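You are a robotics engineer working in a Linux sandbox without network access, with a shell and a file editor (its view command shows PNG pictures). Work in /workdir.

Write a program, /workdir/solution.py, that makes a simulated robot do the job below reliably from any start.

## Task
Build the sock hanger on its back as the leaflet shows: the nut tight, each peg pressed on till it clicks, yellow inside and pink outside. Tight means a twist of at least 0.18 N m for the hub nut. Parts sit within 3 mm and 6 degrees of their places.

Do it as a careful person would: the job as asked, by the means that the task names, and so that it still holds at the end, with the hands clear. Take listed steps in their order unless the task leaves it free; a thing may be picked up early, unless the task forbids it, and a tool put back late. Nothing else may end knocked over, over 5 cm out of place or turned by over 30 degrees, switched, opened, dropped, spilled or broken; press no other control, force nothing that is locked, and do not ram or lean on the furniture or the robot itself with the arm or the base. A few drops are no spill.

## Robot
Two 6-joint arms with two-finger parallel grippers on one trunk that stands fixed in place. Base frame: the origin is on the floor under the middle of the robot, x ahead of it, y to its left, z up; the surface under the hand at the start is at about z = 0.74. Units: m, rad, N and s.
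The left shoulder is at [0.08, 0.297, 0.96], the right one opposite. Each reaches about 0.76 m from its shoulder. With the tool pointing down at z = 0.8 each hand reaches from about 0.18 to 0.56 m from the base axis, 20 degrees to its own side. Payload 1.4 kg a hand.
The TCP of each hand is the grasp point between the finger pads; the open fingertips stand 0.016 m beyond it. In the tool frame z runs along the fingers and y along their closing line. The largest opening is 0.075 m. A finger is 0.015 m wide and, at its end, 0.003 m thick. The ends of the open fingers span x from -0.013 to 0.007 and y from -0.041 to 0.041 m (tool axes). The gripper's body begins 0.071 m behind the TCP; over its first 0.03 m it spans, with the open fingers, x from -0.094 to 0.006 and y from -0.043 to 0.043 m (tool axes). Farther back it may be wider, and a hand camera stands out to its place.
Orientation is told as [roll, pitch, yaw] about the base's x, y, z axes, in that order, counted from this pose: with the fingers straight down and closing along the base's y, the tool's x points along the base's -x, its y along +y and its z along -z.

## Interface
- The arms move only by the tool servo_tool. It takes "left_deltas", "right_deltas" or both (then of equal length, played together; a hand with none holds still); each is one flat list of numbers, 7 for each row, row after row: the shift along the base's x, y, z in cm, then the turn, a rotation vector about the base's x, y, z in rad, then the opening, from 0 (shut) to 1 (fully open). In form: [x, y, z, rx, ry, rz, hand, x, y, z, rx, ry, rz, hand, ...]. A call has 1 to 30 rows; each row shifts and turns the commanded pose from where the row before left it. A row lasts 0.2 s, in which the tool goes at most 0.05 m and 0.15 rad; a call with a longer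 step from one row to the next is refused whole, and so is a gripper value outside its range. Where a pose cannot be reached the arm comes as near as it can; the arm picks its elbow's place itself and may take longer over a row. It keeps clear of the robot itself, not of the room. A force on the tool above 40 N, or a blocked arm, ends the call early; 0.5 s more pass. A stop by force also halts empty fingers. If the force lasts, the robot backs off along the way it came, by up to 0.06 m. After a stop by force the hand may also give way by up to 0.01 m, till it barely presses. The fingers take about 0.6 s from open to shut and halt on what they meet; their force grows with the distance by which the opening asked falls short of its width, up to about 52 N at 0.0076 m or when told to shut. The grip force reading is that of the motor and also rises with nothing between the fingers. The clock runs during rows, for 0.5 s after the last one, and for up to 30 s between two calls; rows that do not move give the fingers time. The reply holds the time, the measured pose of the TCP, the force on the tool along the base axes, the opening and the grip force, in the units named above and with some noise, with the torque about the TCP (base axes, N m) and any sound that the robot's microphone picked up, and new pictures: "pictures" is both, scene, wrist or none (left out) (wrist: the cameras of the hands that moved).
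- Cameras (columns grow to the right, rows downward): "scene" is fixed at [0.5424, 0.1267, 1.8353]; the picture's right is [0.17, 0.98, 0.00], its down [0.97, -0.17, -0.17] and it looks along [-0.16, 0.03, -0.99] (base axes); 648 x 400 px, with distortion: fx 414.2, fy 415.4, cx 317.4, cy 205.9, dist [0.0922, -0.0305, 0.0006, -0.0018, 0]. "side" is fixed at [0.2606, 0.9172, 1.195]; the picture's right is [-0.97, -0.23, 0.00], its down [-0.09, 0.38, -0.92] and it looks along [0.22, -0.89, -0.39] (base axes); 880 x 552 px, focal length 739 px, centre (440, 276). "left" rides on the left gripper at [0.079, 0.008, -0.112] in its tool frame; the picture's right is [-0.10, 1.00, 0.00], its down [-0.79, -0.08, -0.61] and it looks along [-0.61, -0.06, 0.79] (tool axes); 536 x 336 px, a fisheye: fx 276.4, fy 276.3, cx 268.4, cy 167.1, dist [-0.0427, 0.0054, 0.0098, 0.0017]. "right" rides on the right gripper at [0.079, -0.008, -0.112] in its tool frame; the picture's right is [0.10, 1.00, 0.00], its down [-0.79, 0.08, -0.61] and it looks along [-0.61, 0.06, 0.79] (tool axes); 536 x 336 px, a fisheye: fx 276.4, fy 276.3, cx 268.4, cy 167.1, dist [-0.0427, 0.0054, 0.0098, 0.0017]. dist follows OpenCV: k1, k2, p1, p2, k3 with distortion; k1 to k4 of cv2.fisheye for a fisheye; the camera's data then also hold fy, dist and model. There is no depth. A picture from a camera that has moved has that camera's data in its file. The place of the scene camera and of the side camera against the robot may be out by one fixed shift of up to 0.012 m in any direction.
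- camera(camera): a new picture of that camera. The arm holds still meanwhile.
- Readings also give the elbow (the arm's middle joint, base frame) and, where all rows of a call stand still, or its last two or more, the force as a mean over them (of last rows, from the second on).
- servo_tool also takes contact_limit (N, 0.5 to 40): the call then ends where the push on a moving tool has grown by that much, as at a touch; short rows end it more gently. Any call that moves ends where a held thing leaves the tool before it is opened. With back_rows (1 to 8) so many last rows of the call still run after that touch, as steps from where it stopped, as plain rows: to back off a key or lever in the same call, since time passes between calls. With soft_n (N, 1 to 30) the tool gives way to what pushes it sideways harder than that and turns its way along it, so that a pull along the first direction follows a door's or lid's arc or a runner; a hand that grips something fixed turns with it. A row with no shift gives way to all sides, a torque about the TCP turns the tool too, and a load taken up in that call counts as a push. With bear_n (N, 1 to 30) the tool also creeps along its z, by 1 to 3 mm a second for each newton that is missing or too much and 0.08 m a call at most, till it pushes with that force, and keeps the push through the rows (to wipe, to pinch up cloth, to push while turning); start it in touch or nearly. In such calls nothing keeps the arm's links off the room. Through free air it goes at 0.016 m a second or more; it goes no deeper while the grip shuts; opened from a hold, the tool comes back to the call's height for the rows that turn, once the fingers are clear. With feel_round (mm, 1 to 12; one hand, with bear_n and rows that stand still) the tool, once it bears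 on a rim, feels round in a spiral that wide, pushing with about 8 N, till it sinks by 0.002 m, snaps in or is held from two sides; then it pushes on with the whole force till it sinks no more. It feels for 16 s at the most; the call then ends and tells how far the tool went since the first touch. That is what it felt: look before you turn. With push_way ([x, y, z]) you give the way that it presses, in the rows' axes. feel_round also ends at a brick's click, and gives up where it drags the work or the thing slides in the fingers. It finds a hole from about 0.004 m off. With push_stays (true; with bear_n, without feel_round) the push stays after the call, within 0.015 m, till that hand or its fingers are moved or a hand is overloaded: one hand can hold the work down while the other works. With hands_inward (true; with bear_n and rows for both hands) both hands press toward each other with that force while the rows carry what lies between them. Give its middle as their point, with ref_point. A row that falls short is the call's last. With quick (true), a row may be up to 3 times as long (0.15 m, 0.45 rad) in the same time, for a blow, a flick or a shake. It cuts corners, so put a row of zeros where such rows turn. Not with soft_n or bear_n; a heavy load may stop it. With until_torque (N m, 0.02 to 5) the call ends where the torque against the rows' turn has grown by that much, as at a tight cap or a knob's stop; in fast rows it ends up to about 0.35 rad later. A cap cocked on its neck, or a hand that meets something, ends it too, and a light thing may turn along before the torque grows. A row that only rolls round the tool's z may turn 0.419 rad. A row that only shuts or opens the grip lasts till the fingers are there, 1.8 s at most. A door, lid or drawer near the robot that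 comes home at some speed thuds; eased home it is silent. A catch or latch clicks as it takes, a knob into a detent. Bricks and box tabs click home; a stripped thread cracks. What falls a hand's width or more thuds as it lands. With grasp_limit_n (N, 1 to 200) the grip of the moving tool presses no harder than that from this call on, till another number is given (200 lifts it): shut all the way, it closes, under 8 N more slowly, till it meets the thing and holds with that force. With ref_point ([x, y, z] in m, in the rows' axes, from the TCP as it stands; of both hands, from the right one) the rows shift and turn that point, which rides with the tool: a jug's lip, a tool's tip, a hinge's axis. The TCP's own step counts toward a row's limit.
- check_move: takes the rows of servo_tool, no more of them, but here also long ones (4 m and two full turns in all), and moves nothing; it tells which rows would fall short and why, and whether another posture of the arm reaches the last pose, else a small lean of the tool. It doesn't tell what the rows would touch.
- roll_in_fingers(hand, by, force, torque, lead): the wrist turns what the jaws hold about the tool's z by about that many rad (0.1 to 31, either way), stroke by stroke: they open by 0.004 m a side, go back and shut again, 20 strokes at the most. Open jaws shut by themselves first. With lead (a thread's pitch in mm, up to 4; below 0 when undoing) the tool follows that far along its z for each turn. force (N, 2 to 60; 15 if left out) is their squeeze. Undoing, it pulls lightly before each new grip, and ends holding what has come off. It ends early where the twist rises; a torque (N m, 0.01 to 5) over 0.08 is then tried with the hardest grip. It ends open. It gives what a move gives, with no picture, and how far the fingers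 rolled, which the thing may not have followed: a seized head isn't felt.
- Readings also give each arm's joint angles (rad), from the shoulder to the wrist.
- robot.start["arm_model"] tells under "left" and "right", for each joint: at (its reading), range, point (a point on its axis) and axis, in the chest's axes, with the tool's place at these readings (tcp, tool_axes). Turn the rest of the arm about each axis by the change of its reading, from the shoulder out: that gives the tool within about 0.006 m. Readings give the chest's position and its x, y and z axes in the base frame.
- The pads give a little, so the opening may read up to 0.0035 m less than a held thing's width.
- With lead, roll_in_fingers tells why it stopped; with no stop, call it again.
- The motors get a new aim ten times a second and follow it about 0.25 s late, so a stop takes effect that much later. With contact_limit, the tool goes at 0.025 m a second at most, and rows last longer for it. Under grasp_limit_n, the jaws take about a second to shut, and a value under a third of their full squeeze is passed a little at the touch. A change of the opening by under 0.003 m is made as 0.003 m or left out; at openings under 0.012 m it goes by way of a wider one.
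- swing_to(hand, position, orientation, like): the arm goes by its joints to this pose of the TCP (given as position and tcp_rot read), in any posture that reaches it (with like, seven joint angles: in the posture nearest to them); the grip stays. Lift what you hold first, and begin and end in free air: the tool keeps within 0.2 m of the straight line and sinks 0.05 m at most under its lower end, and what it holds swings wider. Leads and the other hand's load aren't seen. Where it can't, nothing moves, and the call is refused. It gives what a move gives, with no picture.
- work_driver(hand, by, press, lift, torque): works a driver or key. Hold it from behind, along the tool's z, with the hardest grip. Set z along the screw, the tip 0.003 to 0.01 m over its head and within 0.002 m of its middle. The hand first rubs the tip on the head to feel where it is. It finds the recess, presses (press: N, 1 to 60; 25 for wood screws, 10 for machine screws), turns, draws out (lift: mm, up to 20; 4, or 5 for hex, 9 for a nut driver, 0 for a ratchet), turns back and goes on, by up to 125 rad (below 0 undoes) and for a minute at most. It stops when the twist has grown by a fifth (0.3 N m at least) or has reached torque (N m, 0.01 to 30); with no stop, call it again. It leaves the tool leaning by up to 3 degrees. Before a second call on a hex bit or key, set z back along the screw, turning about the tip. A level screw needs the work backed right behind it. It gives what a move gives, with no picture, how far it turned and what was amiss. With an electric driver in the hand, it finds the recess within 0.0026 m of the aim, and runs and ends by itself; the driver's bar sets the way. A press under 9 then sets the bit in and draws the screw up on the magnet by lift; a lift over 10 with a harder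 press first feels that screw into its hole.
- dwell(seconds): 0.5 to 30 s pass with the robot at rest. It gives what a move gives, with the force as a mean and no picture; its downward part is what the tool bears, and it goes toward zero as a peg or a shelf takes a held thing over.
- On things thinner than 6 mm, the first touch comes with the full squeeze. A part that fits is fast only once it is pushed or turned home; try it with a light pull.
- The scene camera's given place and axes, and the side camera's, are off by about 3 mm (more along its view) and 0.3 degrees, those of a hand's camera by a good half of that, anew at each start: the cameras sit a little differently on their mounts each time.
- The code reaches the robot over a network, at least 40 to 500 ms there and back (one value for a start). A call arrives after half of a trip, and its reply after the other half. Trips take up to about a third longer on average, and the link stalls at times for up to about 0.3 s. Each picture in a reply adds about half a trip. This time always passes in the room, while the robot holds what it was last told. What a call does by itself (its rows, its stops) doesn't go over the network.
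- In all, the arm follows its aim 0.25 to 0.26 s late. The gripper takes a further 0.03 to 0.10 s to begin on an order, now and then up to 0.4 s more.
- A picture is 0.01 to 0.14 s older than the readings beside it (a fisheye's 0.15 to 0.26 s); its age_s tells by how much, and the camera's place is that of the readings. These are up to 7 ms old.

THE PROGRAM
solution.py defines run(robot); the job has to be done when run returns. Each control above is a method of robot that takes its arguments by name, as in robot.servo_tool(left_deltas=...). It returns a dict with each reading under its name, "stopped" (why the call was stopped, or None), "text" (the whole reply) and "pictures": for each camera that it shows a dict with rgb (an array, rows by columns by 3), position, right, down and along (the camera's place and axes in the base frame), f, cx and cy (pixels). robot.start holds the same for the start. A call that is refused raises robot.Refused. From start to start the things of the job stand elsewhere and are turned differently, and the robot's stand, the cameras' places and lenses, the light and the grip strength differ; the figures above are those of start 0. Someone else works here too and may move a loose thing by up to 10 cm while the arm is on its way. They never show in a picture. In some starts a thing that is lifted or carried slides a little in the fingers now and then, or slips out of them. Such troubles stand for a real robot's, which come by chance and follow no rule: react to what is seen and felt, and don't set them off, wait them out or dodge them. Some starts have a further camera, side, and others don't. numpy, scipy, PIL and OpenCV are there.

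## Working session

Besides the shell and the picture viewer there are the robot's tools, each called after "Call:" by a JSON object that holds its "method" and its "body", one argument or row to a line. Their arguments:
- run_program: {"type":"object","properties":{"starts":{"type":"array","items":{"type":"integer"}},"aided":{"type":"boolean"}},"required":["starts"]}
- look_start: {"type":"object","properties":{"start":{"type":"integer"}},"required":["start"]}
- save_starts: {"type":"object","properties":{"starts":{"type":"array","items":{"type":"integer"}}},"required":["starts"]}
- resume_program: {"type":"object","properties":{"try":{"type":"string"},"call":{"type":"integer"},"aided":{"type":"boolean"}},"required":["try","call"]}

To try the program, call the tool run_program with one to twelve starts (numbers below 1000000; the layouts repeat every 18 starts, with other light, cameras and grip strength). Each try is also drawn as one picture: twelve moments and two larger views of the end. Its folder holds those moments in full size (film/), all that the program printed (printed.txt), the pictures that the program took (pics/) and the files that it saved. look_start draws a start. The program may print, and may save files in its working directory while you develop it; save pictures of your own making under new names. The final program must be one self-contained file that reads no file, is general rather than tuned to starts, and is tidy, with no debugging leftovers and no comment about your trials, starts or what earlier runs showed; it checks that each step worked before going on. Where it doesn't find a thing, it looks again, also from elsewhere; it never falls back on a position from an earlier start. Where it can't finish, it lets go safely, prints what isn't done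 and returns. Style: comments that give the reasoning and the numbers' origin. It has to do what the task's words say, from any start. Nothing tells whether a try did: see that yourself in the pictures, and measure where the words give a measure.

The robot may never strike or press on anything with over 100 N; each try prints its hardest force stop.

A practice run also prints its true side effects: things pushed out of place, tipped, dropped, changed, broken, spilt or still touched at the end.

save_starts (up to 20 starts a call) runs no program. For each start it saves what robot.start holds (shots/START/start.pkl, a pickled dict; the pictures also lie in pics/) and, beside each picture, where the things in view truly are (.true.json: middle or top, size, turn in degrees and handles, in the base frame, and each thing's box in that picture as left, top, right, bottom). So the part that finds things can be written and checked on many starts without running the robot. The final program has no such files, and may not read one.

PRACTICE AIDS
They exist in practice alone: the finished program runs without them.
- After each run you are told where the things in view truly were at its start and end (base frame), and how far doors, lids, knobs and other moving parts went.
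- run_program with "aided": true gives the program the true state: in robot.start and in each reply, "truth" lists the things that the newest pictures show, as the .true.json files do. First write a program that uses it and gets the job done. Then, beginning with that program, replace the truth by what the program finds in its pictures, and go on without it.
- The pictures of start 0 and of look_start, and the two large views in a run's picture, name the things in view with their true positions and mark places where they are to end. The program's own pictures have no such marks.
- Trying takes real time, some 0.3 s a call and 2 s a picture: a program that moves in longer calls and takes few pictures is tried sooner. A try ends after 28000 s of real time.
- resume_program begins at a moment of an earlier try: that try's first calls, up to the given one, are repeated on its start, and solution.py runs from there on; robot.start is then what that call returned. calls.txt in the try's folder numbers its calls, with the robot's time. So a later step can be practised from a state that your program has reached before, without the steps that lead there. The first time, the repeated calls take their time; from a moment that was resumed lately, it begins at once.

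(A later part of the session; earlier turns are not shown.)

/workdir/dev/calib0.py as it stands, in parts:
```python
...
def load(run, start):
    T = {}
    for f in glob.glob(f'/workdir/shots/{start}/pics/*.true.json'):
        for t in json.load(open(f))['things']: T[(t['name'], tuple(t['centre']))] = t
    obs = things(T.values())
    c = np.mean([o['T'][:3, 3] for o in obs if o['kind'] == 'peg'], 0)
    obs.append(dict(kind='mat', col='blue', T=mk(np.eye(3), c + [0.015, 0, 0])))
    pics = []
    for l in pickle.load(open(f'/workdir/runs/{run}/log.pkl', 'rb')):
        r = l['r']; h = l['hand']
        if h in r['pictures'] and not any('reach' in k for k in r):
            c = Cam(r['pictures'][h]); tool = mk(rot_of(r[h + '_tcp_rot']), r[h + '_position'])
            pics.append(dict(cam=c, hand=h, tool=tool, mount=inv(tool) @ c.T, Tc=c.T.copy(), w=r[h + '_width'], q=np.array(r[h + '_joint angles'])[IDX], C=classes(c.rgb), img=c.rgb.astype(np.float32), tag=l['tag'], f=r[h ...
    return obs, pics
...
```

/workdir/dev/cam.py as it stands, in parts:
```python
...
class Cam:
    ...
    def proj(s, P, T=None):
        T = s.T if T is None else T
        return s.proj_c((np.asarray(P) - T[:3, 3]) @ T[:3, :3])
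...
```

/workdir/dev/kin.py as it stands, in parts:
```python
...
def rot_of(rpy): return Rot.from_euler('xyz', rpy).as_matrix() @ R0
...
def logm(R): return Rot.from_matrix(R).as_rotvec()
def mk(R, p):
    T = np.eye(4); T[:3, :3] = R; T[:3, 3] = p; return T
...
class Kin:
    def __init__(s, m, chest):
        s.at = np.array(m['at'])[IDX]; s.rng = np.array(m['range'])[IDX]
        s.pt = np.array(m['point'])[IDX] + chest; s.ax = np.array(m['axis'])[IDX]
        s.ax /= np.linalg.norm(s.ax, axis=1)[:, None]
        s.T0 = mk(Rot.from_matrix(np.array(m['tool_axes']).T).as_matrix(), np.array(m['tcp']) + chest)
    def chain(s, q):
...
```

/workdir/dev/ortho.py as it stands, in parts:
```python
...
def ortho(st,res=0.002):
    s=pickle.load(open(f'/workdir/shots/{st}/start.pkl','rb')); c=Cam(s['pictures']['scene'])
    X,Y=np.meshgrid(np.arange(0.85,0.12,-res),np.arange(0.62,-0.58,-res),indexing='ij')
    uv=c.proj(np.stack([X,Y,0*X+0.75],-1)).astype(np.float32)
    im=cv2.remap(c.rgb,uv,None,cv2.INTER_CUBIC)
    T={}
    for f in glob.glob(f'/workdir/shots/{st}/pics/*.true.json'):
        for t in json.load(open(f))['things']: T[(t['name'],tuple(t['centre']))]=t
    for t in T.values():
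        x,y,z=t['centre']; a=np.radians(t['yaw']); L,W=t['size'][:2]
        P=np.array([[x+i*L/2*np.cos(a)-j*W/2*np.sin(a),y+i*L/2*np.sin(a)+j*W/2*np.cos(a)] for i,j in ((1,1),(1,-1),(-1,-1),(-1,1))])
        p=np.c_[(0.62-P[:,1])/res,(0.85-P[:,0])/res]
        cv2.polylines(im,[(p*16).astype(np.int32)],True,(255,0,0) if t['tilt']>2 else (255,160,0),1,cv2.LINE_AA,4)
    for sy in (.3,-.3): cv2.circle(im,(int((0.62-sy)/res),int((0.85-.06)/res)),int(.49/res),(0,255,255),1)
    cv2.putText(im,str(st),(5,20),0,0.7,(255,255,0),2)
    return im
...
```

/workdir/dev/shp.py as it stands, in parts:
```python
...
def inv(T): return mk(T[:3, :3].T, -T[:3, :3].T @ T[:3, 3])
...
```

View /workdir/v/m2.png

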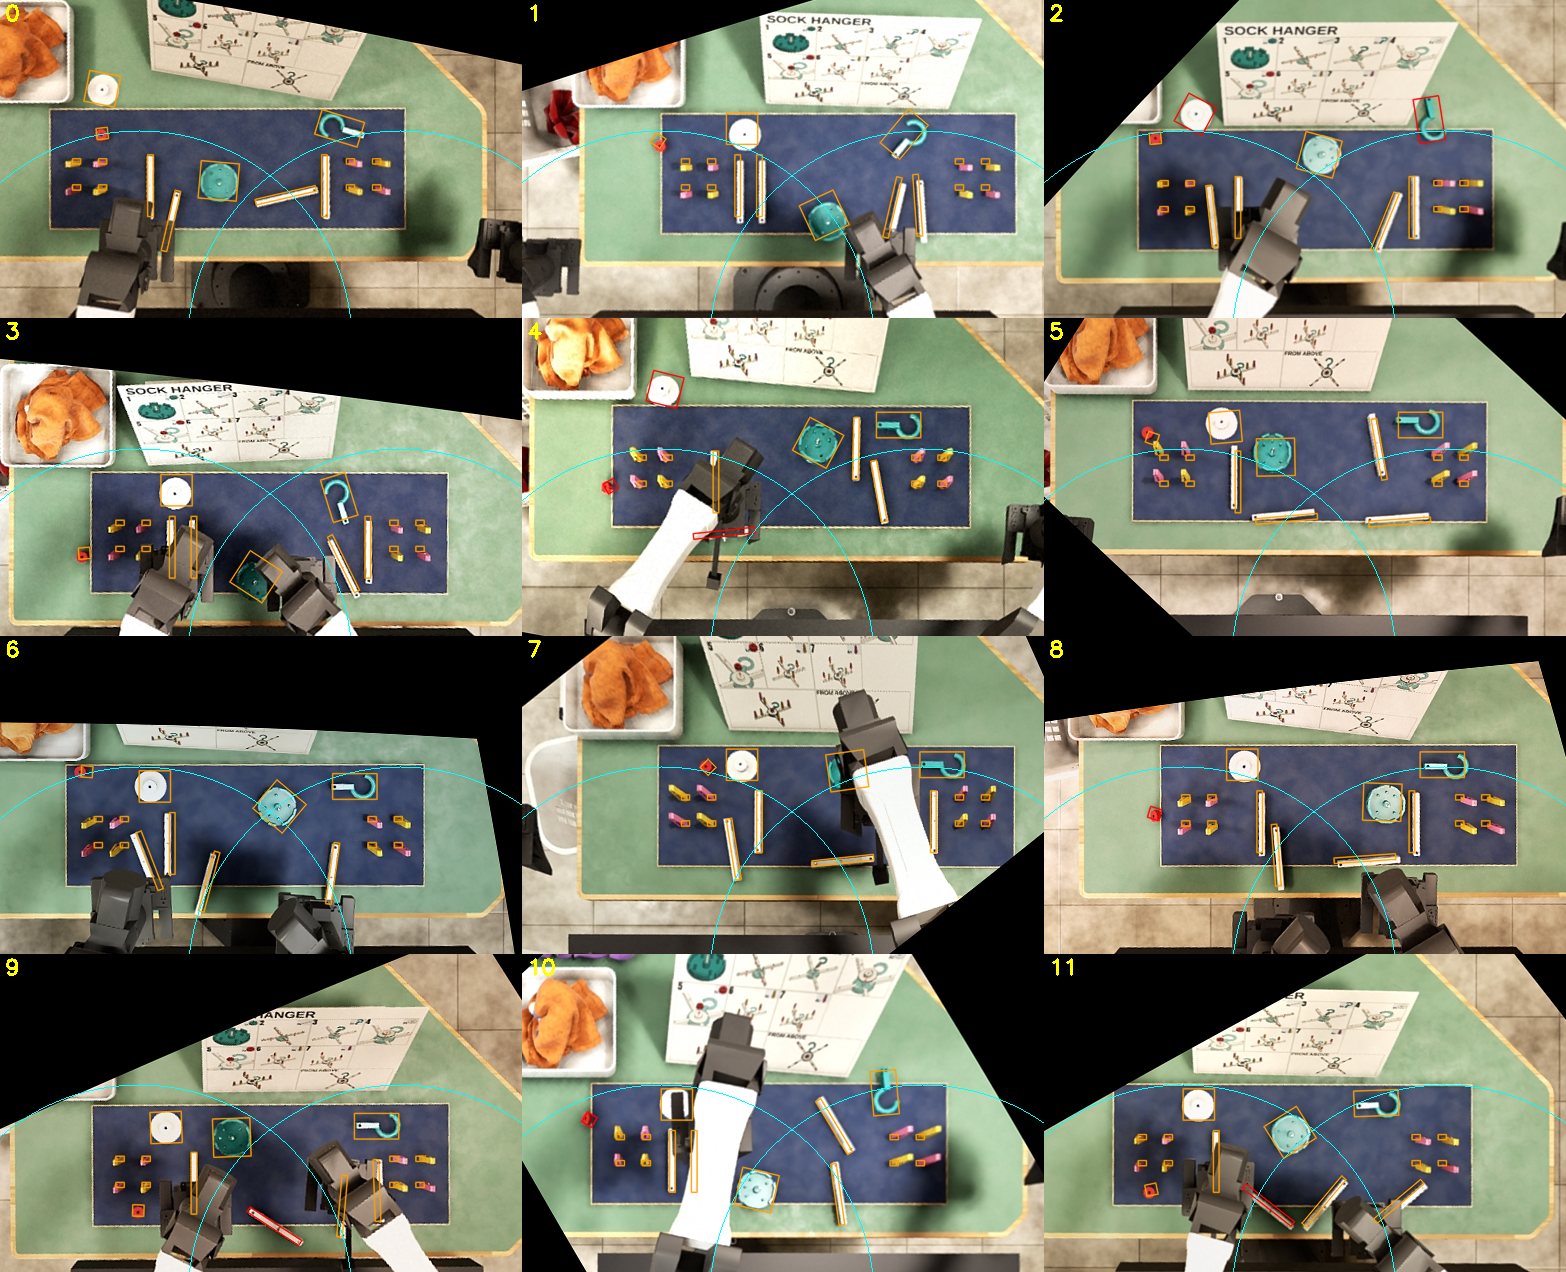

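View /workdir/v/m1.png

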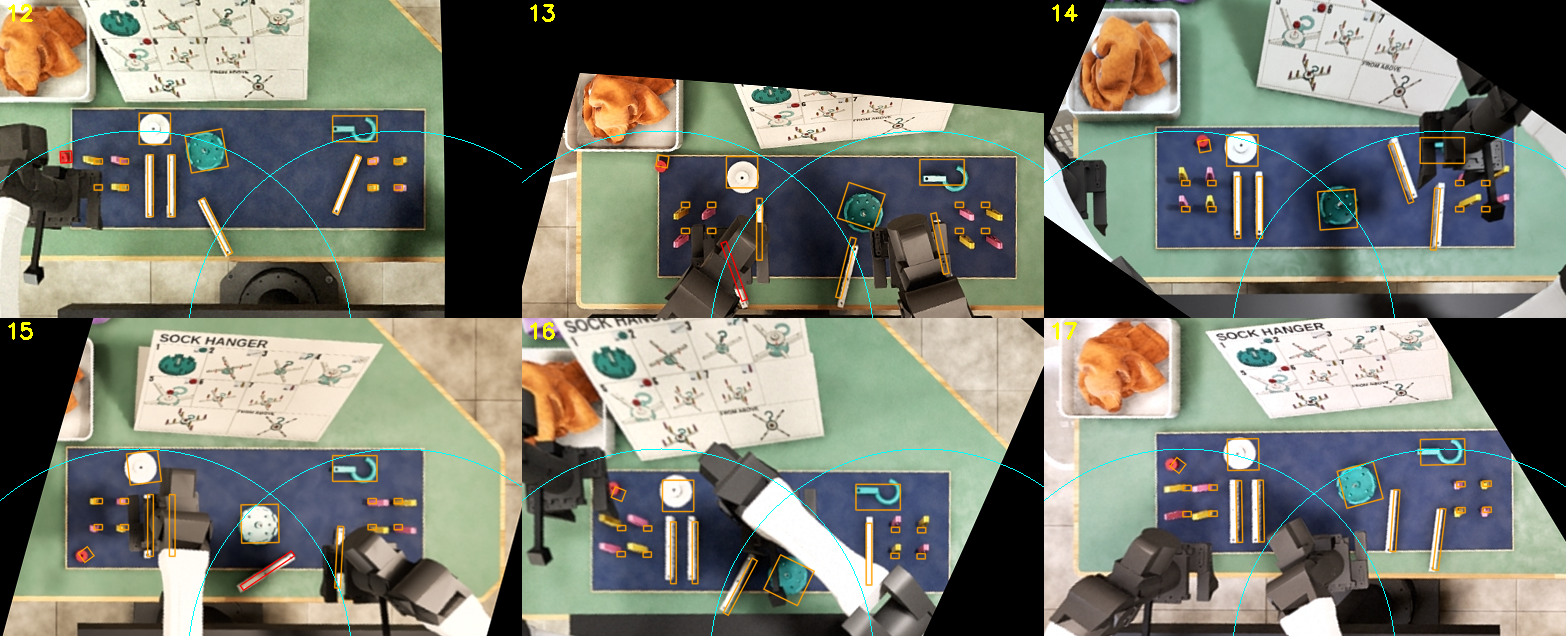

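```bash
cd /workdir/dev; python - <<'E'
from parts import *
import pickle
np.set_printoptions(precision=1,suppress=True,linewidth=150)
acc={}
for h in ('left','right'):
    A=[];M=[]
    for st in range(36):
        s=pickle.load(open(f'/workdir/shots/{st}/start.pkl','rb')); c=Cam(s['pictures'][h])
        tool=mk(rot_of(s[h+'_tcp_rot']),s[h+'_position']); m=inv(tool)@c.T; M.append(np.r_[m[:3,3]*1e3,np.degrees(logm(m[:3,:3])),c.f,c.c,s[h+'_width']*1e3])
        # virtual pinhole view in tool frame, on the plane x=7mm
        Y,Z=np.meshgrid(np.arange(-80,80,0.2),np.arange(30,-90,-0.2))
        uv=c.proj(np.stack([0*Y+7,Y,Z],-1)*1e-3,m).astype(np.float32)
        A.append(cv2.remap(c.rgb,uv,None,cv2.INTER_LINEAR).astype(np.float32))
    M=np.array(M); print(h,M.mean(0),'\n',M.std(0))
    im=(255*(np.median(A,0)/255)**0.5).astype(np.uint8).copy()
    for y in range(-80,80,10): cv2.line(im,((y+80)*5,0),((y+80)*5,8),(255,0,0),1); cv2.putText(im,str(y),((y+80)*5-10,20),0,0.35,(255,0,0))
    for z in range(30,-90,-10): cv2.line(im,(0,(30-z)*5),(800,(30-z)*5),(255,0,0) if z==0 else (90,90,200),1); cv2.putText(im,str(z),(2,(30-z)*5),0,0.35,(255,0,0))
    acc[h]=im
cv2.imwrite('/workdir/v/m1.png',np.hstack(list(acc.values()))[...,::-1])
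E
```

```text
left [  79.1    7.8 -112.2  -28.4  -31.4   91.8  276.4  276.3  268.4  167.1   75. ] 
 [0.4 0.5 0.2 0.1 0.  0.1 0.  0.  0.  0.  0.1]
right [  78.7   -7.9 -111.5  -30.6  -27.7   81.1  276.4  276.3  268.4  167.1   75. ] 
 [0.7 0.7 0.2 0.1 0.1 0.1 0.  0.  0.  0.  0.1]
```

View /workdir/v/m1.png

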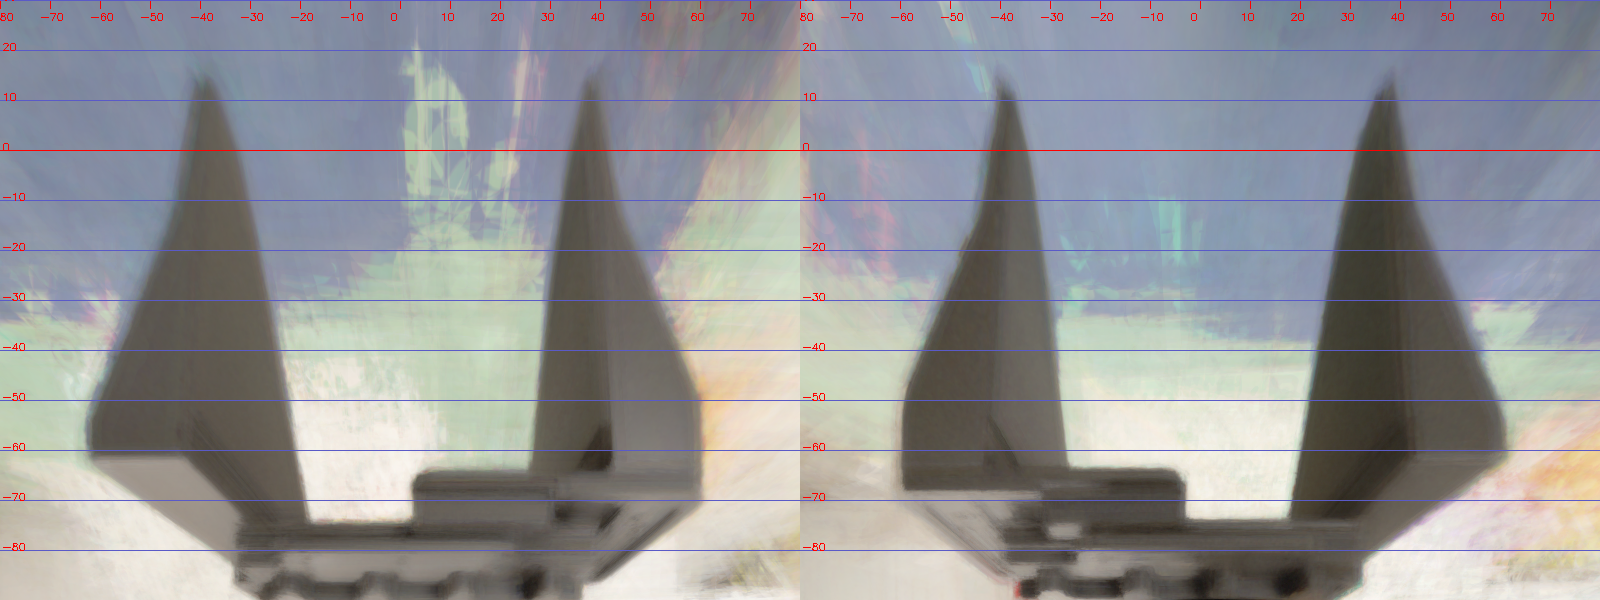

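```bash
mkdir -p /workdir/src && cd /workdir/src && cat > a_geometry.py <<'E'
"""Builds the sock hanger: hub, four arms, hook, clamp disc, nut, four yellow and four pink pegs.

The arms read their own pose some degrees wrong, so nothing is done blind. Solid models of the
parts are fitted to the edges in the hand cameras' pictures, and one Kalman filter holds the
parts' poses together with each arm's errors. A planner with the arms' kinematics and a height
map of the table picks hand, grip and path. Each step is looked at before the next one begins.

Lengths are in m and angles in rad; only the parts' models are written in mm.
"""
import cv2
import numpy as np
from scipy.optimize import linear_sum_assignment
from scipy.spatial.transform import Rotation

MM = 1e-3
DEG = np.pi / 180
X, Y, Z = np.eye(3)
DOWN = np.diag([-1., 1., -1.])  # the tool's axes where it reads roll = pitch = yaw = 0


# ---------------------------------------------------------------------------------- geometry
# A pose is a 4 x 4 matrix; most helpers also take stacks of them. A twist is a small motion
# (shift, rotation vector) of a body, told at a given point.

def unit(v):
    return v / (np.linalg.norm(v, axis=-1, keepdims=True) + 1e-12)


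def ramp(x, zero, one):
    return np.clip((x - zero) / (one - zero), 0, 1)


def wrap(angle):
    return (angle + np.pi) % (2 * np.pi) - np.pi


def rot(vector):
    vector = np.asarray(vector, float)
    matrices = Rotation.from_rotvec(vector.reshape(-1, 3)).as_matrix()
    return matrices.reshape(*vector.shape[:-1], 3, 3)


def rotvec(R):
    return Rotation.from_matrix(R.reshape(-1, 3, 3)).as_rotvec().reshape(R.shape[:-1])


def pose(p=(0, 0, 0), R=np.eye(3)):
    p = np.asarray(p, float)
    T = np.zeros(np.broadcast_shapes(p.shape[:-1], R.shape[:-2]) + (4, 4))
    T[..., :3, :3], T[..., :3, 3], T[..., 3, 3] = R, p, 1
    return T


def turn(axis, angle):
    return pose(R=rot(np.multiply.outer(angle, axis)))


def inverse(T):
    R = np.swapaxes(T[..., :3, :3], -1, -2)
    return pose(-(R @ T[..., :3, 3:])[..., 0], R)


def carry(T, points):
    """One point, or a row of points, taken along by each pose."""
    if np.ndim(points) == 1:
        return T[..., :3, :3] @ points + T[..., :3, 3]
    return points @ np.swapaxes(T[..., :3, :3], -1, -2) + T[..., None, :3, 3]


def raised(T, height):
    return pose(np.multiply.outer(height, Z)) @ T


def heading(T):
    return np.arctan2(T[..., 1, 0], T[..., 0, 0])


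def twisted(T, twist, at):
    R = rot(twist[3:])
    return pose(at + twist[:3] - R @ at, R) @ T


def twist_between(A, B, at):
    """The twist, told at a point of A, that takes A to B."""
    move = B @ inverse(A)
    return np.r_[carry(move, at) - at, rotvec(move[:3, :3])]


def lever(told_at, wanted_at):
    """The matrix that tells a twist at another point."""
    L = np.eye(6)
    L[:3, 3:] = np.cross(wanted_at - told_at, np.eye(3))
    return L


def twist_axes(R):
    """The matrix that takes a twist from the axes R to those that R is told in."""
    return np.kron(np.eye(2), R)


def spread(shift, angle):
    """Covariance of a twist, from standard deviations in mm and degrees (one or three of each)."""
    return np.diag(np.r_[np.ones(3) * shift * MM, np.ones(3) * angle * DEG] ** 2)


class Linkage:
    """One arm's joints: a slewing base, three parallel pitch joints, a side swing and a roll."""
    USED = [0, 1, 3, 4, 5, 6]  # the third of the seven readings is a joint that this arm lacks
    LEAST_BEND = 0.3           # a straighter elbow can hardly move the tool in or out

    def __init__(self, model, chest):
        self.at, self.range, axes, points = (
            np.array(model[key])[self.USED] for key in ('at', 'range', 'axis', 'point'))
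        self.axes, self.points = unit(axes), points + chest
        self.base = self.points[0]
        self.tool = pose(np.add(model['tcp'], chest), rot(rotvec(np.array(model['tool_axes']).T)))
        # The pitch joints work in an upright plane, in which a point is: outward + 1j * up.
        self.out = np.cross(self.axes[1], Z)
        wrist = self.points[5] + self.axes[5] * ((self.points[4] - self.points[5]) @ self.axes[5])
        self.wrist = carry(inverse(self.tool), wrist)
        chain = np.vstack([self.points[1:4], wrist]) - self.base
        chain = chain @ self.out + 1j * chain[:, 2]
        self.shoulder, self.links = chain[0], np.diff(chain)

    def forward(self, q, with_axes=False):
        T, axes, points = np.eye(4), [], []
        for i, (axis, point) in enumerate(zip(self.axes, self.points)):
            axes.append(T[..., :3, :3] @ axis)
            points.append(carry(T, point))
            T = T @ pose(point) @ turn(axis, q[..., i] - self.at[i]) @ pose(-point)
        return (T @ self.tool, axes, points) if with_axes else T @ self.tool

    def solve(self, T):
        """Joint angles for the poses, or the nearest within range, and the room left in rad."""
        wrist = carry(T, self.wrist) - self.base
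        out = unit(wrist * [1, 1, 0])
        up, up0 = -T[..., :3, 2], -self.tool[:3, 2]
        pitch = np.angle(((up * out).sum(-1) + 1j * up[..., 2]) / (up0 @ self.out + 1j * up0[2]))
        swing = np.arcsin(up0 @ self.axes[1]) - np.arcsin((up * np.cross(Z, out)).sum(-1))
        span = (wrist * out).sum(-1) + 1j * wrist[..., 2] - self.shoulder
        span = span - self.links[2] * np.exp(1j * pitch)
        a, b = np.abs(self.links[:2])
        cosine = (np.abs(span) ** 2 - a * a - b * b) / (2 * a * b)
        bend = np.arccos(np.clip(cosine, -1, np.cos(self.LEAST_BEND)))
        upper = np.angle(span * (a + b * np.exp(1j * bend)) / self.links[0])
        fore = upper - bend - np.angle(self.links[1] / self.links[0])
        # The roll shows in where the side swing's axis points in the tool's frame.
        axis = (self.axes[4] @ self.out + 1j * self.axes[4][2]) * np.exp(1j * pitch)
        axis = np.einsum('...i,...ij', axis.real[..., None] * out + axis.imag[..., None] * Z,
                         T[..., :3, :2]) @ [1, 1j]
        roll = np.angle(axis / (self.axes[4] @ self.tool[:3, :2] @ [1, 1j]))
        slew = np.angle((self.out @ [1, 1j, 0]) / (out @ [1, 1j, 0]))
        q = wrap(self.at + np.stack([slew, -upper, upper - fore, fore - pitch, swing, roll], -1))
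        room = np.minimum(q - self.range[:, 0], self.range[:, 1] - q).min(-1)
        room = np.minimum(room, 2 * (np.cos(self.LEAST_BEND) - cosine))
        return np.clip(q, self.range[:, 0] + 0.01, self.range[:, 1] - 0.01), room
E
cd /workdir; python - <<'E'
exec(open('src/a_geometry.py').read())
import pickle,time
np.set_printoptions(precision=4,suppress=True,linewidth=150)
for st in (3,7,12):
  s=pickle.load(open(f'shots/{st}/start.pkl','rb'))
  for h in ('left','right'):
    L=Linkage(s['arm_model'][h],np.array(s['chest position']))
    rng=np.random.default_rng(0)
    q=np.c_[rng.uniform(-1,1,20000),rng.uniform(0,1.3,20000),rng.uniform(0.7,2.2,20000),rng.uniform(-0.3,1.5,20000),rng.uniform(0.4,2.7,20000),rng.uniform(-2,2,20000)]
    t=time.time(); T=L.forward(q); t1=time.time(); q2,room=L.solve(T); t2=time.time()
    ok=(np.linalg.norm((carry(T,L.wrist)-L.base)[:,:2],axis=1)>0.12)&(room>0)
    print(st,h,np.percentile(np.abs(wrap(q2-q))[ok],[50,95],axis=0).ravel(),ok.mean(),round(t1-t,3),round(t2-t1,3))
print(L.solve(T[0]), q[0])
a,b=np.array([0.1,0.2,0.3]),np.array([0.5,-0.1,0.2]); tw=np.array([1,2,3,4,5,6])*1e-5
print((carry(twisted(np.eye(4),tw,a),b)-b)*1e5, lever(a,b)@tw*1e5)
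E
```

```text
3 left [0. 0. 0. 0. 0. 0. 0. 0. 0. 0. 0. 0.] 1.0 0.029 0.007
3 right [1.5256 0.0001 0.0001 0.     1.1571 1.2625 3.0424 0.0002 0.0002 0.0001 2.1913 2.3934] 0.6278 0.026 0.006
7 left [0.0001 0.     0.     0.0001 0.     0.0001 0.0001 0.0001 0.0001 0.0002 0.0001 0.0002] 1.0 0.027 0.007
7 right [0.9852 0.     0.     0.0001 1.1571 1.7716 2.3307 0.0001 0.0001 0.0003 2.1877 3.0513] 0.8821 0.023 0.006
12 left [0.0001 0.     0.     0.0001 0.0001 0.0001 0.0002 0.0001 0.0001 0.0002 0.0002 0.0002] 1.0 0.026 0.006
12 right [1.0073 0.     0.     0.     1.1585 1.7367 2.3958 0.0001 0.0002 0.0001 2.1884 3.0545] 0.8678 0.023 0.007
(array([-0.8719,  1.238 ,  0.78  ,  0.9482,  2.3325, -1.0194]), np.float64(0.19531834741225196)) [0.2739 1.2381 0.78   0.9482 0.8244 0.428 ]
[ 2.2998  4.8001 -0.2   ] [ 2.3  4.8 -0.2  4.   5.   6. ]
```

```bash
cd /workdir; python - <<'E'
import re
s=open('src/a_geometry.py').read()
s=s.replace("""        self.shoulder, self.links = chain[0], np.diff(chain)
""","""        self.shoulder, self.links = chain[0], np.diff(chain)
        # The two arms are mirror images, so some joints count the other way round.
        self.sense = np.sign([self.axes[0] @ Z, 1, 1, 1, self.axes[4] @ self.out,
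                              self.axes[5] @ self.tool[:3, 2]])
""")
s=s.replace("""        roll = np.angle(axis / (self.axes[4] @ self.tool[:3, :2] @ [1, 1j]))
        slew = np.angle((self.out @ [1, 1j, 0]) / (out @ [1, 1j, 0]))
        q = wrap(self.at + np.stack([slew, -upper, upper - fore, fore - pitch, swing, roll], -1))
""","""        roll = np.angle((self.axes[4] @ self.tool[:3, :2] @ [1, 1j]) / axis)
        slew = np.angle((out @ [1, 1j, 0]) / (self.out @ [1, 1j, 0]))
        change = np.stack([slew, -upper, upper - fore, fore - pitch, swing, roll], -1)
        q = wrap(self.at + self.sense * change)
""")
open('src/a_geometry.py','w').write(s)
exec(s)
import pickle,time
np.set_printoptions(precision=4,suppress=True,linewidth=150)
for st in (3,7,12):
  s=pickle.load(open(f'shots/{st}/start.pkl','rb'))
  for h in ('left','right'):
    L=Linkage(s['arm_model'][h],np.array(s['chest position']))
    rng=np.random.default_rng(0)
    q=np.c_[rng.uniform(-1,1,20000),rng.uniform(0,1.3,20000),rng.uniform(0.7,2.2,20000),rng.uniform(-0.3,1.5,20000),rng.uniform(0.4,2.7,20000),rng.uniform(-2,2,20000)]
    T=L.forward(q); q2,room=L.solve(T)
    ok=(np.linalg.norm((carry(T,L.wrist)-L.base)[:,:2],axis=1)>0.12)&(room>0)
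    print(st,h,np.percentile(np.abs(wrap(q2-q))[ok],[50,95],axis=0).ravel(),ok.mean(),L.sense)
print(L.range)
E
python - <<'E'
import pickle
L=pickle.load(open('/workdir/runs/006_start3/log.pkl','rb'))
r=L[4]['r']; print(r['text']); print({k:(v if k!='rgb' else None) for k,v in r['pictures']['left'].items()}); print(r['truth'][:2])
E
```

```text
3 left [0. 0. 0. 0. 0. 0. 0. 0. 0. 0. 0. 0.] 1.0 [-1.  1.  1.  1.  1. -1.]
3 right [0.0001 0.0001 0.0001 0.     0.     0.0001 0.0001 0.0002 0.0002 0.0001 0.0001 0.0001] 1.0 [ 1.  1.  1.  1. -1.  1.]
7 left [0.0001 0.     0.     0.0001 0.     0.0001 0.0001 0.0001 0.0001 0.0002 0.0001 0.0002] 1.0 [-1.  1.  1.  1.  1. -1.]
7 right [0.0001 0.     0.     0.0001 0.     0.0001 0.0001 0.0001 0.0001 0.0003 0.0001 0.0002] 1.0 [ 1.  1.  1.  1. -1.  1.]
12 left [0.0001 0.     0.     0.0001 0.0001 0.0001 0.0002 0.0001 0.0001 0.0002 0.0002 0.0002] 1.0 [-1.  1.  1.  1.  1. -1.]
12 right [0.0001 0.     0.     0.     0.     0.0001 0.0001 0.0001 0.0002 0.0001 0.0001 0.0001] 1.0 [ 1.  1.  1.  1. -1.  1.]
[[-2.5831  3.0194]
 [-1.5359  2.0595]
 [ 0.0349  3.0543]
 [-1.5359  1.5359]
 [ 0.0349  3.1067]
 [-2.0595  2.0595]]
t: 11.4
left_position: [0.4536, 0.2146, 0.7665]
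left_tcp_rot: [-0.04, -0.023, -0.005]
left_wrist_force: [0.2, -0.1, 2.0]
left_mean force: [0.3, -0.05, 1.17]
left_torque: [0.13, -0.01, 0.01]
left_width: 0.0289
left_gripper_force: 52.3
left_joint angles: [0.18, 0.859, 0.0, 1.471, 0.784, 1.534, 0.175]
left_elbow: [0.2759, 0.2608, 1.133]
right_position: [0.3191, -0.0698, 1.0111]
right_tcp_rot: [0.002, -0.895, 1.295]
right_wrist_force: [1.0, -0.3, -0.1]
right_mean force: [0.98, 0.52, 0.29]
right_torque: [-0.03, 0.01, -0.01]
right_width: 0.0751
right_gripper_force: 0.1
right_joint angles: [0.517, -0.209, 0.0, 2.073, 0.55, 0.99, -0.552]
right_elbow: [0.0298, -0.3169, 1.218]
left joints allow a turn about the tool's z of: [2.269, -1.92]
chest position: [0.0, 0.0001, 0.96]
chest axes: [[1.0, 0.0, 0.0], [0.0, 1.0, 0.0], [0.0, 0.0, 1.0]]
{'position': array([0.3718, 0.2271, 0.8767]), 'right': array([ 0.1026,  0.994 , -0.0374]), 'down': array([ 0.7728, -0.056 ,  0.6321]), 'along': array([ 0.6262, -0.0937, -0.774 ]), 'f': 276.4, 'cx': 268.4, 'cy': 167.1, 'fy': 276.3, 'dist': array([-0.0427,  0.0054,  0.0098,  0.0017]), 'model': 'fisheye', 'age_s': 0.237, 'rgb': None}
[{'name': 'hanger hub', 'centre': [0.256, 0.032, 0.766], 'size': [0.088, 0.086, 0.039], 'yaw': 57.0, 'tilt': 0, 'foot_top_z': [0.747, 0.786]}, {'name': 'hanger arm', 'centre': [0.324, 0.225, 0.759], 'size': [0.142, 0.013, 0.024], 'yaw': 0.0, 'tilt': 0, 'foot_top_z': [0.747, 0.771]}]
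```

```bash
cd /workdir/src && cat > b_models.py <<'E'


# ------------------------------------------------------------------------------------ models

class Solid:
    """Convex pieces (each a pair of outlines, in mm), with points along their outer edges."""

    def __init__(self, pieces, holes=(), spacing=1.5):
        self.pieces = [np.vstack(piece) * MM for piece in pieces]
        self.corners = np.vstack(self.pieces)
        self.middle = (self.corners.min(0) + self.corners.max(0)) / 2
        self.radius = np.linalg.norm(self.corners - self.middle, axis=1).max()
        normals, offsets, edges = [], [], []
        for piece in self.pieces:
            low, high = np.split(piece, 2)
            low1, high1 = np.roll(low, -1, 0), np.roll(high, -1, 0)
            n = unit(1e6 * np.vstack([np.cross(high1 - low, high - low1),
                                      np.cross(low, low1).sum(0), np.cross(high, high1).sum(0)]))
            on = np.vstack([(low + low1 + high + high1) / 4, low.mean(0), high.mean(0)])
            n *= np.sign(((on - piece.mean(0)) * n).sum(1))[:, None]
            normals.append(n)
            offsets.append((n * on).sum(1))
            for i in range(len(low)):
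                edges += [(low[i], low1[i], n[i], n[-2]), (high[i], high1[i], n[i], n[-1]),
                          (low[i], high[i], n[i], n[(i - 1) % len(low)])]
        self.first = np.cumsum([0] + [len(n) for n in normals[:-1]])
        self.normals, self.offsets = np.vstack(normals), np.concatenate(offsets)
        self._sample_edges(*map(np.array, zip(*edges)), holes, spacing * MM)

    def _sample_edges(self, a, b, n1, n2, holes, spacing):
        counts = np.maximum(1, np.round(np.linalg.norm(b - a, axis=1) / spacing)).astype(int)
        k = np.repeat(np.arange(len(a)), counts)
        share = np.concatenate([(np.arange(n) + 0.5) / n for n in counts])
        points, along, n1, n2 = a[k] + (b - a)[k] * share[:, None], unit(b - a)[k], n1[k], n2[k]
        # Where pieces join, an edge is buried, or is a crease between one face and the other piece.
        e, across = 0.2 * MM, unit(n1 - n2)
        covered1 = self.holds(points + e * (across + 0.2 * n1))
        covered2 = self.holds(points + e * (0.2 * n2 - across))
        covered = self.holds(points + e * (n1 + n2))
        crease = covered & (covered1 != covered2)
        n1 = np.where((crease & covered1)[:, None], -n1, n1)
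        n2 = np.where((crease & covered2)[:, None], -n2, n2)
        keep = crease | ~(covered1 | covered2 | covered)
        rows = [np.stack([points, along, n1, n2], 1)[keep]]
        convex = [~crease[keep]]
        for x, z, radius, facing in holes:
            out, normal = ring(1, 0, 14), np.tile(facing * Z, (14, 1))
            rows.append(np.stack([ring(radius, z, 14, x) * MM, np.cross(normal, out), normal,
                                  normal - 0.01 * out], 1))
            convex.append(np.zeros(14, bool))
        self.points, self.along, self.n1, self.n2 = np.swapaxes(np.vstack(rows), 0, 1)
        self.convex = np.concatenate(convex)
        self.sharp = ((self.n1 * self.n2).sum(1) < 0.6) | ~self.convex

    def holds(self, points):
        beyond = points @ self.normals.T - self.offsets
        return (np.maximum.reduceat(beyond, self.first, 1) < 0).any(1)

    def blocks(self, starts, end):
        """Whether the lines from each start to the end pass through the solid."""
        a = (starts @ self.normals.T - self.offsets).astype(np.float32)
        b = (end @ self.normals.T - self.offsets).astype(np.float32)
        cut = a / (a - b + 1e-12)
        enters = np.maximum.reduceat(np.where(a > 0, np.where(b > 0, 2, cut), 0), self.first, 1)
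        leaves = np.minimum.reduceat(np.where(b > 0, cut, 1), self.first, 1)
        return (enters < leaves).any(1)

    def skin(self, spacing):
        """Points all over the surface, about that many mm apart."""
        points = []
        for piece in self.pieces:
            low, high = np.split(piece, 2)
            rings = [np.tile(low.mean(0), (len(low), 1)), low, high,
                     np.tile(high.mean(0), (len(low), 1))]
            for a, b in zip(rings, rings[1:]):
                for outline in np.linspace(a, b, int(np.abs(b - a).max() / spacing / MM * 2) + 2):
                    sides = np.roll(outline, -1, 0) - outline
                    shares = np.linspace(0, 1, int(np.abs(sides).max() / spacing / MM * 2) + 2)
                    points.append((outline + shares[:, None, None] * sides).reshape(-1, 3))
        points = np.vstack(points)
        points = points[np.argsort(-np.linalg.norm(points - self.middle, axis=1))]
        return points[np.unique(np.round(points / spacing / MM), axis=0, return_index=True)[1]]


def ring(radius, z, n, x=0):
    angles = np.arange(n) * 2 * np.pi / n
    return np.c_[x + radius * np.cos(angles), radius * np.sin(angles), np.full(n, z)]


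def cylinder(radius, z0, z1, n, x=0):
    return ring(radius, z0, n, x), ring(radius, z1, n, x)


def oblong(x0, x1, y0, y1, z):
    return np.array([(x0, y0, z), (x1, y0, z), (x1, y1, z), (x0, y1, z)], float)


def block(x0, x1, half_width, z0, z1):
    return tuple(oblong(x0, x1, -half_width, half_width, z) for z in (z0, z1))


def swung(piece, degrees):
    return tuple(carry(turn(Z, degrees * DEG), outline) for outline in piece)


# The parts' sizes were measured in close pictures from the hand cameras. Each model stands on
# z = 0, the way up that the part is built in, with the hole or stud that locates it at x = 0.
PIN_CIRCLE = 27.0            # radius of the hub's five pins
ARM_SLOTS = (45, 135, 225, 315)  # degrees from the hook's slot
STUDS = dict(yellow=68.2, pink=124.3)  # along an arm, from its hole
BAR_TOP = 16.1
HEAD_TOP = 16.6


def hub_model():
    pieces = [cylinder(43.5, 0, 3.8, 48), cylinder(8, 3.8, 15.3, 24), cylinder(3, 15.3, 38.5, 12)]
    pieces += [swung(cylinder(3, 3.8, 15.2, 12, PIN_CIRCLE), a) for a in (0, *ARM_SLOTS)]
    slots = (0, *ARM_SLOTS, 360)
    for a, b in zip(slots, slots[1:]):  # the rim is straight blocks between the slots
        joints = np.linspace(a + 10.4, b - 10.4, 3 + (b - a) // 90)
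        half = (joints[1] - joints[0]) / 2
        pieces += [swung(block(37.6, 42.5, 41 * np.tan(half * DEG), 3.8, 15.6), angle)
                   for angle in joints[:-1] + half]
    return Solid(pieces)


def bar_model(length, extras):
    """An arm or the hook: a bar whose head, with the hole, is cut back to lie over the hub."""
    pieces = [block(-6.8, 19, 6.35, 5.4, HEAD_TOP), block(19, length, 6.35, 0, BAR_TOP)]
    return Solid(pieces + extras, [(0, HEAD_TOP, 3.3, 1), (0, 5.4, 3.3, -1)])


def hook_model():
    tube = ring(5.5, 0, 12)
    cuts = [np.c_[66.2 + (24.9 + tube[:, 0]) * np.cos(a), (24.9 + tube[:, 0]) * np.sin(a),
                  5.6 + tube[:, 1]] for a in np.linspace(-181, 79, 12) * DEG]
    return bar_model(43.6, list(zip(cuts, cuts[1:])))


def peg_model():
    side = np.array([(9.3, 10), (5.5, 62), (3, 67), (-3, 67), (-5.5, 62), (-9.3, 10)])
    body = tuple(np.insert(side, 1, y, 1) for y in (-5.9, 5.9))
    return Solid([cylinder(5.2, 0, 10, 16), body])


def finger_pieces(side, opening, margin=0):
    """One finger: (z, back edge's x, thickness) from tip to root; its front edge is at x = 7."""
    cuts = [(16, -7, 3), (-10, -27, 7), (-45, -58, 22), (-66, -94, 23)]
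    cuts = [oblong(x - margin, 7 + margin, opening / 2 - margin, opening / 2 + thick + margin, z)
            * [1, side, 1] for z, x, thick in cuts]
    return list(zip(cuts, cuts[1:]))


SOLIDS = dict(
    hub=hub_model(),
    arm=bar_model(135.2, [cylinder(2.4, BAR_TOP, 24, 12, x) for x in STUDS.values()]),
    hook=hook_model(),
    disc=Solid([cylinder(36, 0, 3, 48), cylinder(14.7, 3, 13, 32)],
               [(0, 13, 3.2, 1), (0, 0, 3.2, -1)]),
    nut=Solid([cylinder(8, 0, 2, 24), cylinder(12.8, 2, 14, 32)],
              [(0, 14, 3.2, 1), (0, 0, 3.2, -1)]),
    peg=peg_model(),
    mat=Solid([block(-137, 137, 407, -0.1, 0)], spacing=6))

MAT_TOP = 0.747    # what the parts stand on; the filter ties both arms' heights to it
TABLE_TOP = 0.740
MAT_HALF = np.array([0.140, 0.410])  # the mat's board; its cloth is 3 mm smaller all round
CLOTH = 2 * MM     # the cloth's pile hides this much of whatever stands on it
E
cat > c_vision.py <<'E'


# ------------------------------------------------------------------------------------ vision

def colour_maps(rgb):
    """For each colour that matters, how surely each pixel has it (0 to 1).

    The ratios of red and blue to green hardly change with shade or exposure.
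    """
    light = np.log(cv2.GaussianBlur(rgb.astype(np.float32), (0, 0), 0.7) + 6)
    u, v, top = light[..., 0] - light[..., 1], light[..., 2] - light[..., 1], light.max(2)
    lit = ramp(top, np.log(26), np.log(40))
    purple = v / np.maximum(u, 0.1)
    maps = dict(
        teal=ramp(u, -0.28, -0.5) * ramp(v, 0.3, 0.15) * ramp(v - u, 0.2, 0.4) * lit,
        yellow=ramp(v, -0.7, -1.0) * ramp(u, 0.0, 0.1) * ramp(u, 0.7, 0.55) * lit,
        pink=ramp(u, 0.25, 0.45) * ramp(purple, 0.08, 0.2) * lit,
        red=ramp(u, 0.6, 0.9) * ramp(purple, 0.2, 0.1) * ramp(v, -0.45, -0.3) * lit,
        white=(ramp(u, -0.12, -0.05) * ramp(u, 0.3, 0.2) * ramp(v, -0.4, -0.28)
               * ramp(v, 0.25, 0.12) * ramp(top, np.log(60), np.log(95))),
        blue=ramp(v, 0.1, 0.25) * ramp(u, 0.2, 0.05) * ramp(u + v, -0.3, -0.1),
        green=ramp(u, -0.05, -0.12) * ramp(v, -0.05, -0.12) * ramp(v - u, 0.3, 0.15))
    maps['ground'] = np.maximum(maps['blue'], maps['green'])
    return {name: values.astype(np.float32) for name, values in maps.items()}


def look_up(image, pixels):
    """The image's values between pixels; cv2.remap takes only maps of modest width."""
    flat = pixels.reshape(-1, 2).astype(np.float32)
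    padded = np.pad(flat, ((0, 1024 - len(flat) % 1024), (0, 0))).reshape(-1, 1024, 2)
    values = cv2.remap(image, padded, None, cv2.INTER_LINEAR, borderMode=cv2.BORDER_REPLICATE)
    return values.reshape(-1, *image.shape[2:])[:len(flat)].reshape(
        *pixels.shape[:-1], *image.shape[2:])


class View:
    """A picture with its lens and, in T, the best guess at its camera's pose."""

    def __init__(self, picture):
        self.rgb = picture['rgb'].astype(np.float32)
        self.colours = colour_maps(self.rgb)
        self.size = np.array(self.rgb.shape[1::-1])
        self.f = np.array([picture['f'], picture.get('fy', picture['f'])])
        self.centre = np.array([picture['cx'], picture['cy']])
        self.dist = picture.get('dist', np.zeros(5))
        self.fisheye = picture.get('model') == 'fisheye'
        axes = np.c_[picture['right'], picture['down'], picture['along']]
        self.T = self.given = pose(picture['position'], rot(rotvec(axes)))

    def _lens(self, flat):
        """Where the lens puts a ray; rays are told by their angle for a fisheye, else by slope."""
        k, r2 = self.dist, (flat ** 2).sum(-1, keepdims=True)
        if self.fisheye:
            return flat * (1 + r2 * (k[0] + r2 * (k[1] + r2 * (k[2] + r2 * k[3]))))
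        skew = np.array([k[3], k[2]])
        radial = 1 + r2 * (k[0] + r2 * (k[1] + r2 * k[4]))
        return flat * (radial + 2 * (flat @ skew)[..., None]) + r2 * skew

    def project(self, points):
        p = (points - self.T[:3, 3]) @ self.T[:3, :3]
        r = np.linalg.norm(p[..., :2], axis=-1, keepdims=True) + 1e-12
        scale = np.arctan2(r, p[..., 2:]) / r if self.fisheye else 1 / p[..., 2:]
        return self._lens(p[..., :2] * scale) * self.f + self.centre

    def at_height(self, pixels, z):
        """Where the pixels' rays come down to a height; rays that don't are taken far away."""
        flat = wanted = (pixels - self.centre) / self.f
        for _ in range(8):
            flat = flat + 0.8 * (wanted - self._lens(flat))
        r = np.linalg.norm(flat, axis=-1, keepdims=True) + 1e-12
        angle = r if self.fisheye else np.arctan(r)
        rays = np.concatenate([flat / r * np.sin(angle), np.cos(angle)], -1) @ self.T[:3, :3].T
        return self.T[:3, 3] + rays * (z - self.T[2, 3]) / np.minimum(rays[..., 2:], -1e-3)

    def shows(self, pixels):
        inside = ((pixels > 4) & (pixels < self.size - 5)).all(-1)
        if self.fisheye:  # its corners are dark
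            inside &= np.linalg.norm(pixels - self.centre, axis=-1) < 0.52 * self.size[0]
        return inside

    def silhouette(self, solid, T, mask=None, corner=(0, 0)):
        mask = np.zeros(self.size[::-1], np.uint8) if mask is None else mask
        pixels = (self.project(carry(T, solid.corners)) - corner) * 8
        for piece in np.split(pixels, np.cumsum([len(p) for p in solid.pieces[:-1]])):
            cv2.fillConvexPoly(mask, cv2.convexHull(np.int32(piece)), 1, shift=3)
        return mask


class Edges:
    """The points of a solid's edges that a view should show, and how they move with the solid."""

    def __init__(self, view, solid, T, blockers):
        eye = carry(inverse(T), view.T[:3, 3])
        sight = unit(eye - solid.points)
        f1, f2 = (solid.n1 * sight).sum(1), (solid.n2 * sight).sum(1)
        contour = ((f1 > 0) != (f2 > 0)) & solid.convex
        k = np.flatnonzero(contour | (solid.sharp & (f1 > 0.1) & (f2 > 0.1)))
        bulge = unit(solid.n1[k] + solid.n2[k])
        out = unit(np.cross(solid.along[k], sight[k]))
        out *= np.where((out * bulge).sum(1) < 0, -1, 1)[:, None]
        starts = solid.points[k] + 0.2 * MM * bulge + 0.3 * MM * sight[k]
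        seen = ~solid.blocks(starts, eye)
        k, out, starts = k[seen], out[seen], carry(T, starts[seen])
        # On the outline the part's colour ends; other edges have the part on both sides.
        outline = contour[k] & ~solid.blocks(solid.points[k] + MM * out - 0.2 * sight[k], eye)
        points, out = carry(T, solid.points[k]), out @ T[:3, :3].T
        sunk = (points[:, 2] < MAT_TOP + CLOTH) & (solid is not SOLIDS['mat'])
        pixels = view.project(points)
        seen = view.shows(pixels)
        for other, at in blockers:
            back = inverse(at)
            seen[seen] = ~other.blocks(carry(back, starts[seen]), carry(back, view.T[:3, 3]))
        self.whole = outline.sum()
        points, out, along = points[seen], out[seen], solid.along[k[seen]] @ T[:3, :3].T
        self.pixels, self.outline, self.sunk = pixels[seen], outline[seen], sunk[seen]
        self.along = unit(view.project(points + 0.1 * MM * along) - self.pixels)
        moved = (view.project(points + 0.1 * MM * out) - self.pixels) / (0.1 * MM)
        moved -= self.along * (moved * self.along).sum(1, keepdims=True)
        self.out = unit(moved)
        gain = out * np.linalg.norm(moved, axis=1, keepdims=True)
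        self.jacobian = np.c_[gain, np.cross(points - carry(T, solid.middle), gain)]

    def across(self, offsets, part=slice(None)):
        return self.pixels[part, None] + offsets[..., None] * self.out[part, None]

    def find(self, view, colour, reach):
        """For each point, how many pixels farther out the picture has an edge, and how clear."""
        steps = np.arange(-reach - 2, reach + 2.01, 0.5)
        lines = self.across(steps)
        rgb = sum(look_up(view.rgb, lines + k * self.along[:, None]) for k in (-0.8, 0, 0.8)) / 3
        slope, ends = np.zeros((2, *rgb.shape[:2]))
        slope[:, 2:-2] = np.linalg.norm(rgb[:, 4:] - rgb[:, :-4], axis=2) / 2
        own = look_up(view.colours[colour], lines)
        ends[:, 4:-4] = own[:, :-8] * (1 - own[:, 8:])
        peak = (slope >= np.roll(slope, 1, 1)) & (slope > np.roll(slope, -1, 1))
        merit = np.sqrt(slope) * peak * np.where(self.outline[:, None], 0.25 + ends, 1)
        merit *= np.exp(-0.8 * (steps / reach) ** 2) * (np.abs(steps) <= reach)
        rows, best = np.arange(len(merit)), np.clip(merit.argmax(1), 3, len(steps) - 4)
        a, b, c = (slope[rows, best + k] for k in (-1, 0, 1))
        found = steps[best] + np.clip(0.25 * (a - c) / np.minimum(a - 2 * b + c, -1e-6), -1, 1)
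        # Blur makes the brighter side look up to half a pixel wider than it is.
        inner, outer = (rgb[rows, best + k] @ [0.3, 0.59, 0.11] for k in (-3, 3))
        found -= 0.5 * (inner - outer) / (inner + outer + 1)
        clear = ramp(b, 3, 14) * (merit[rows, best] > 0)
        return found, clear * np.where(self.outline, 0.3 + 0.7 * ends[rows, best], 0.8)


class Fit:
    """A solid's pose fitted to one view, starting from a guess with the given covariance.

    T            the pose found
    seen         the share of the outline that lies in view
    support      the share of that outline which the picture bears out
    score        edges borne out less edges missed, to choose between look-alike poses
    information  and pull: what the picture says about the twist from the guess, for the filter
    """
    LEAST_POINTS = 12
    NOISE = 0.8  # pixels; wide, since neighbouring points err alike
    TRIALS = np.random.default_rng(0).normal(size=(1500, 6)) * np.linspace(0, 1.5, 1500)[:, None]

    def __init__(self, view, solid, colour, guess, covariance, blockers):
        self.T, self.seen, self.support, self.score = guess, 0, 0, -np.inf
        middle, twist = carry(guess, solid.middle), np.zeros(6)
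        edges = Edges(view, solid, guess, blockers)
        if edges.outline.sum() < self.LEAST_POINTS:
            return
        doubt = np.sqrt((edges.jacobian @ covariance * edges.jacobian).sum(1).mean())
        if doubt > 2:
            twist = self._rough(view.colours[colour], edges, covariance, doubt)
        for reach in [r for r in (14, 8, 5) if r < 2 * doubt] + [3, 2]:
            edges = Edges(view, solid, twisted(guess, twist, middle), blockers)
            if edges.outline.sum() < self.LEAST_POINTS:
                return
            found, clear = edges.find(view, colour, reach)
            J, step = edges.jacobian, np.zeros(6)
            for _ in range(4):  # least squares, heeding ever less the points that disagree
                weight = clear * np.where(edges.sunk, 0.1, 1) / self.NOISE ** 2
                weight /= 1 + ((found - J @ step) / (reach / 3)) ** 2
                self.information = J.T @ (J * weight[:, None])
                self.pull = self.information @ twist + J.T @ (weight * found)
                step = covariance @ np.linalg.solve(
                    np.eye(6) + self.information @ covariance, self.pull) - twist
            twist = twist + step
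        slack = np.where(edges.sunk, 2.5, 1)
        match = clear * np.exp(-0.5 * ((found - J @ step) / slack) ** 2)
        self.T = twisted(guess, twist, middle)
        self.seen = edges.outline.sum() / edges.whole
        self.support = match[edges.outline].mean()
        self.score = (match - 0.4)[~edges.sunk].sum()

    def _rough(self, own, edges, covariance, doubt):
        """Of many likely twists, the one whose outline best parts the colour from the rest."""
        values, vectors = np.linalg.eigh(covariance)
        twists = self.TRIALS * np.sqrt(np.maximum(values, 0)) @ vectors.T
        some = np.flatnonzero(edges.outline)[::1 + edges.outline.sum() // 80]
        shifts, gap = edges.jacobian[some] @ twists.T, 1.5 + doubt / 6
        own = cv2.GaussianBlur(own, (0, 0), gap / 2)
        contrast = (look_up(own, edges.across(shifts - gap, some))
                    - look_up(own, edges.across(shifts + gap, some)))
        return twists[np.argmax(contrast.mean(0) - 0.005 * (self.TRIALS ** 2).sum(1))]
E
```

```text
(no output)
```

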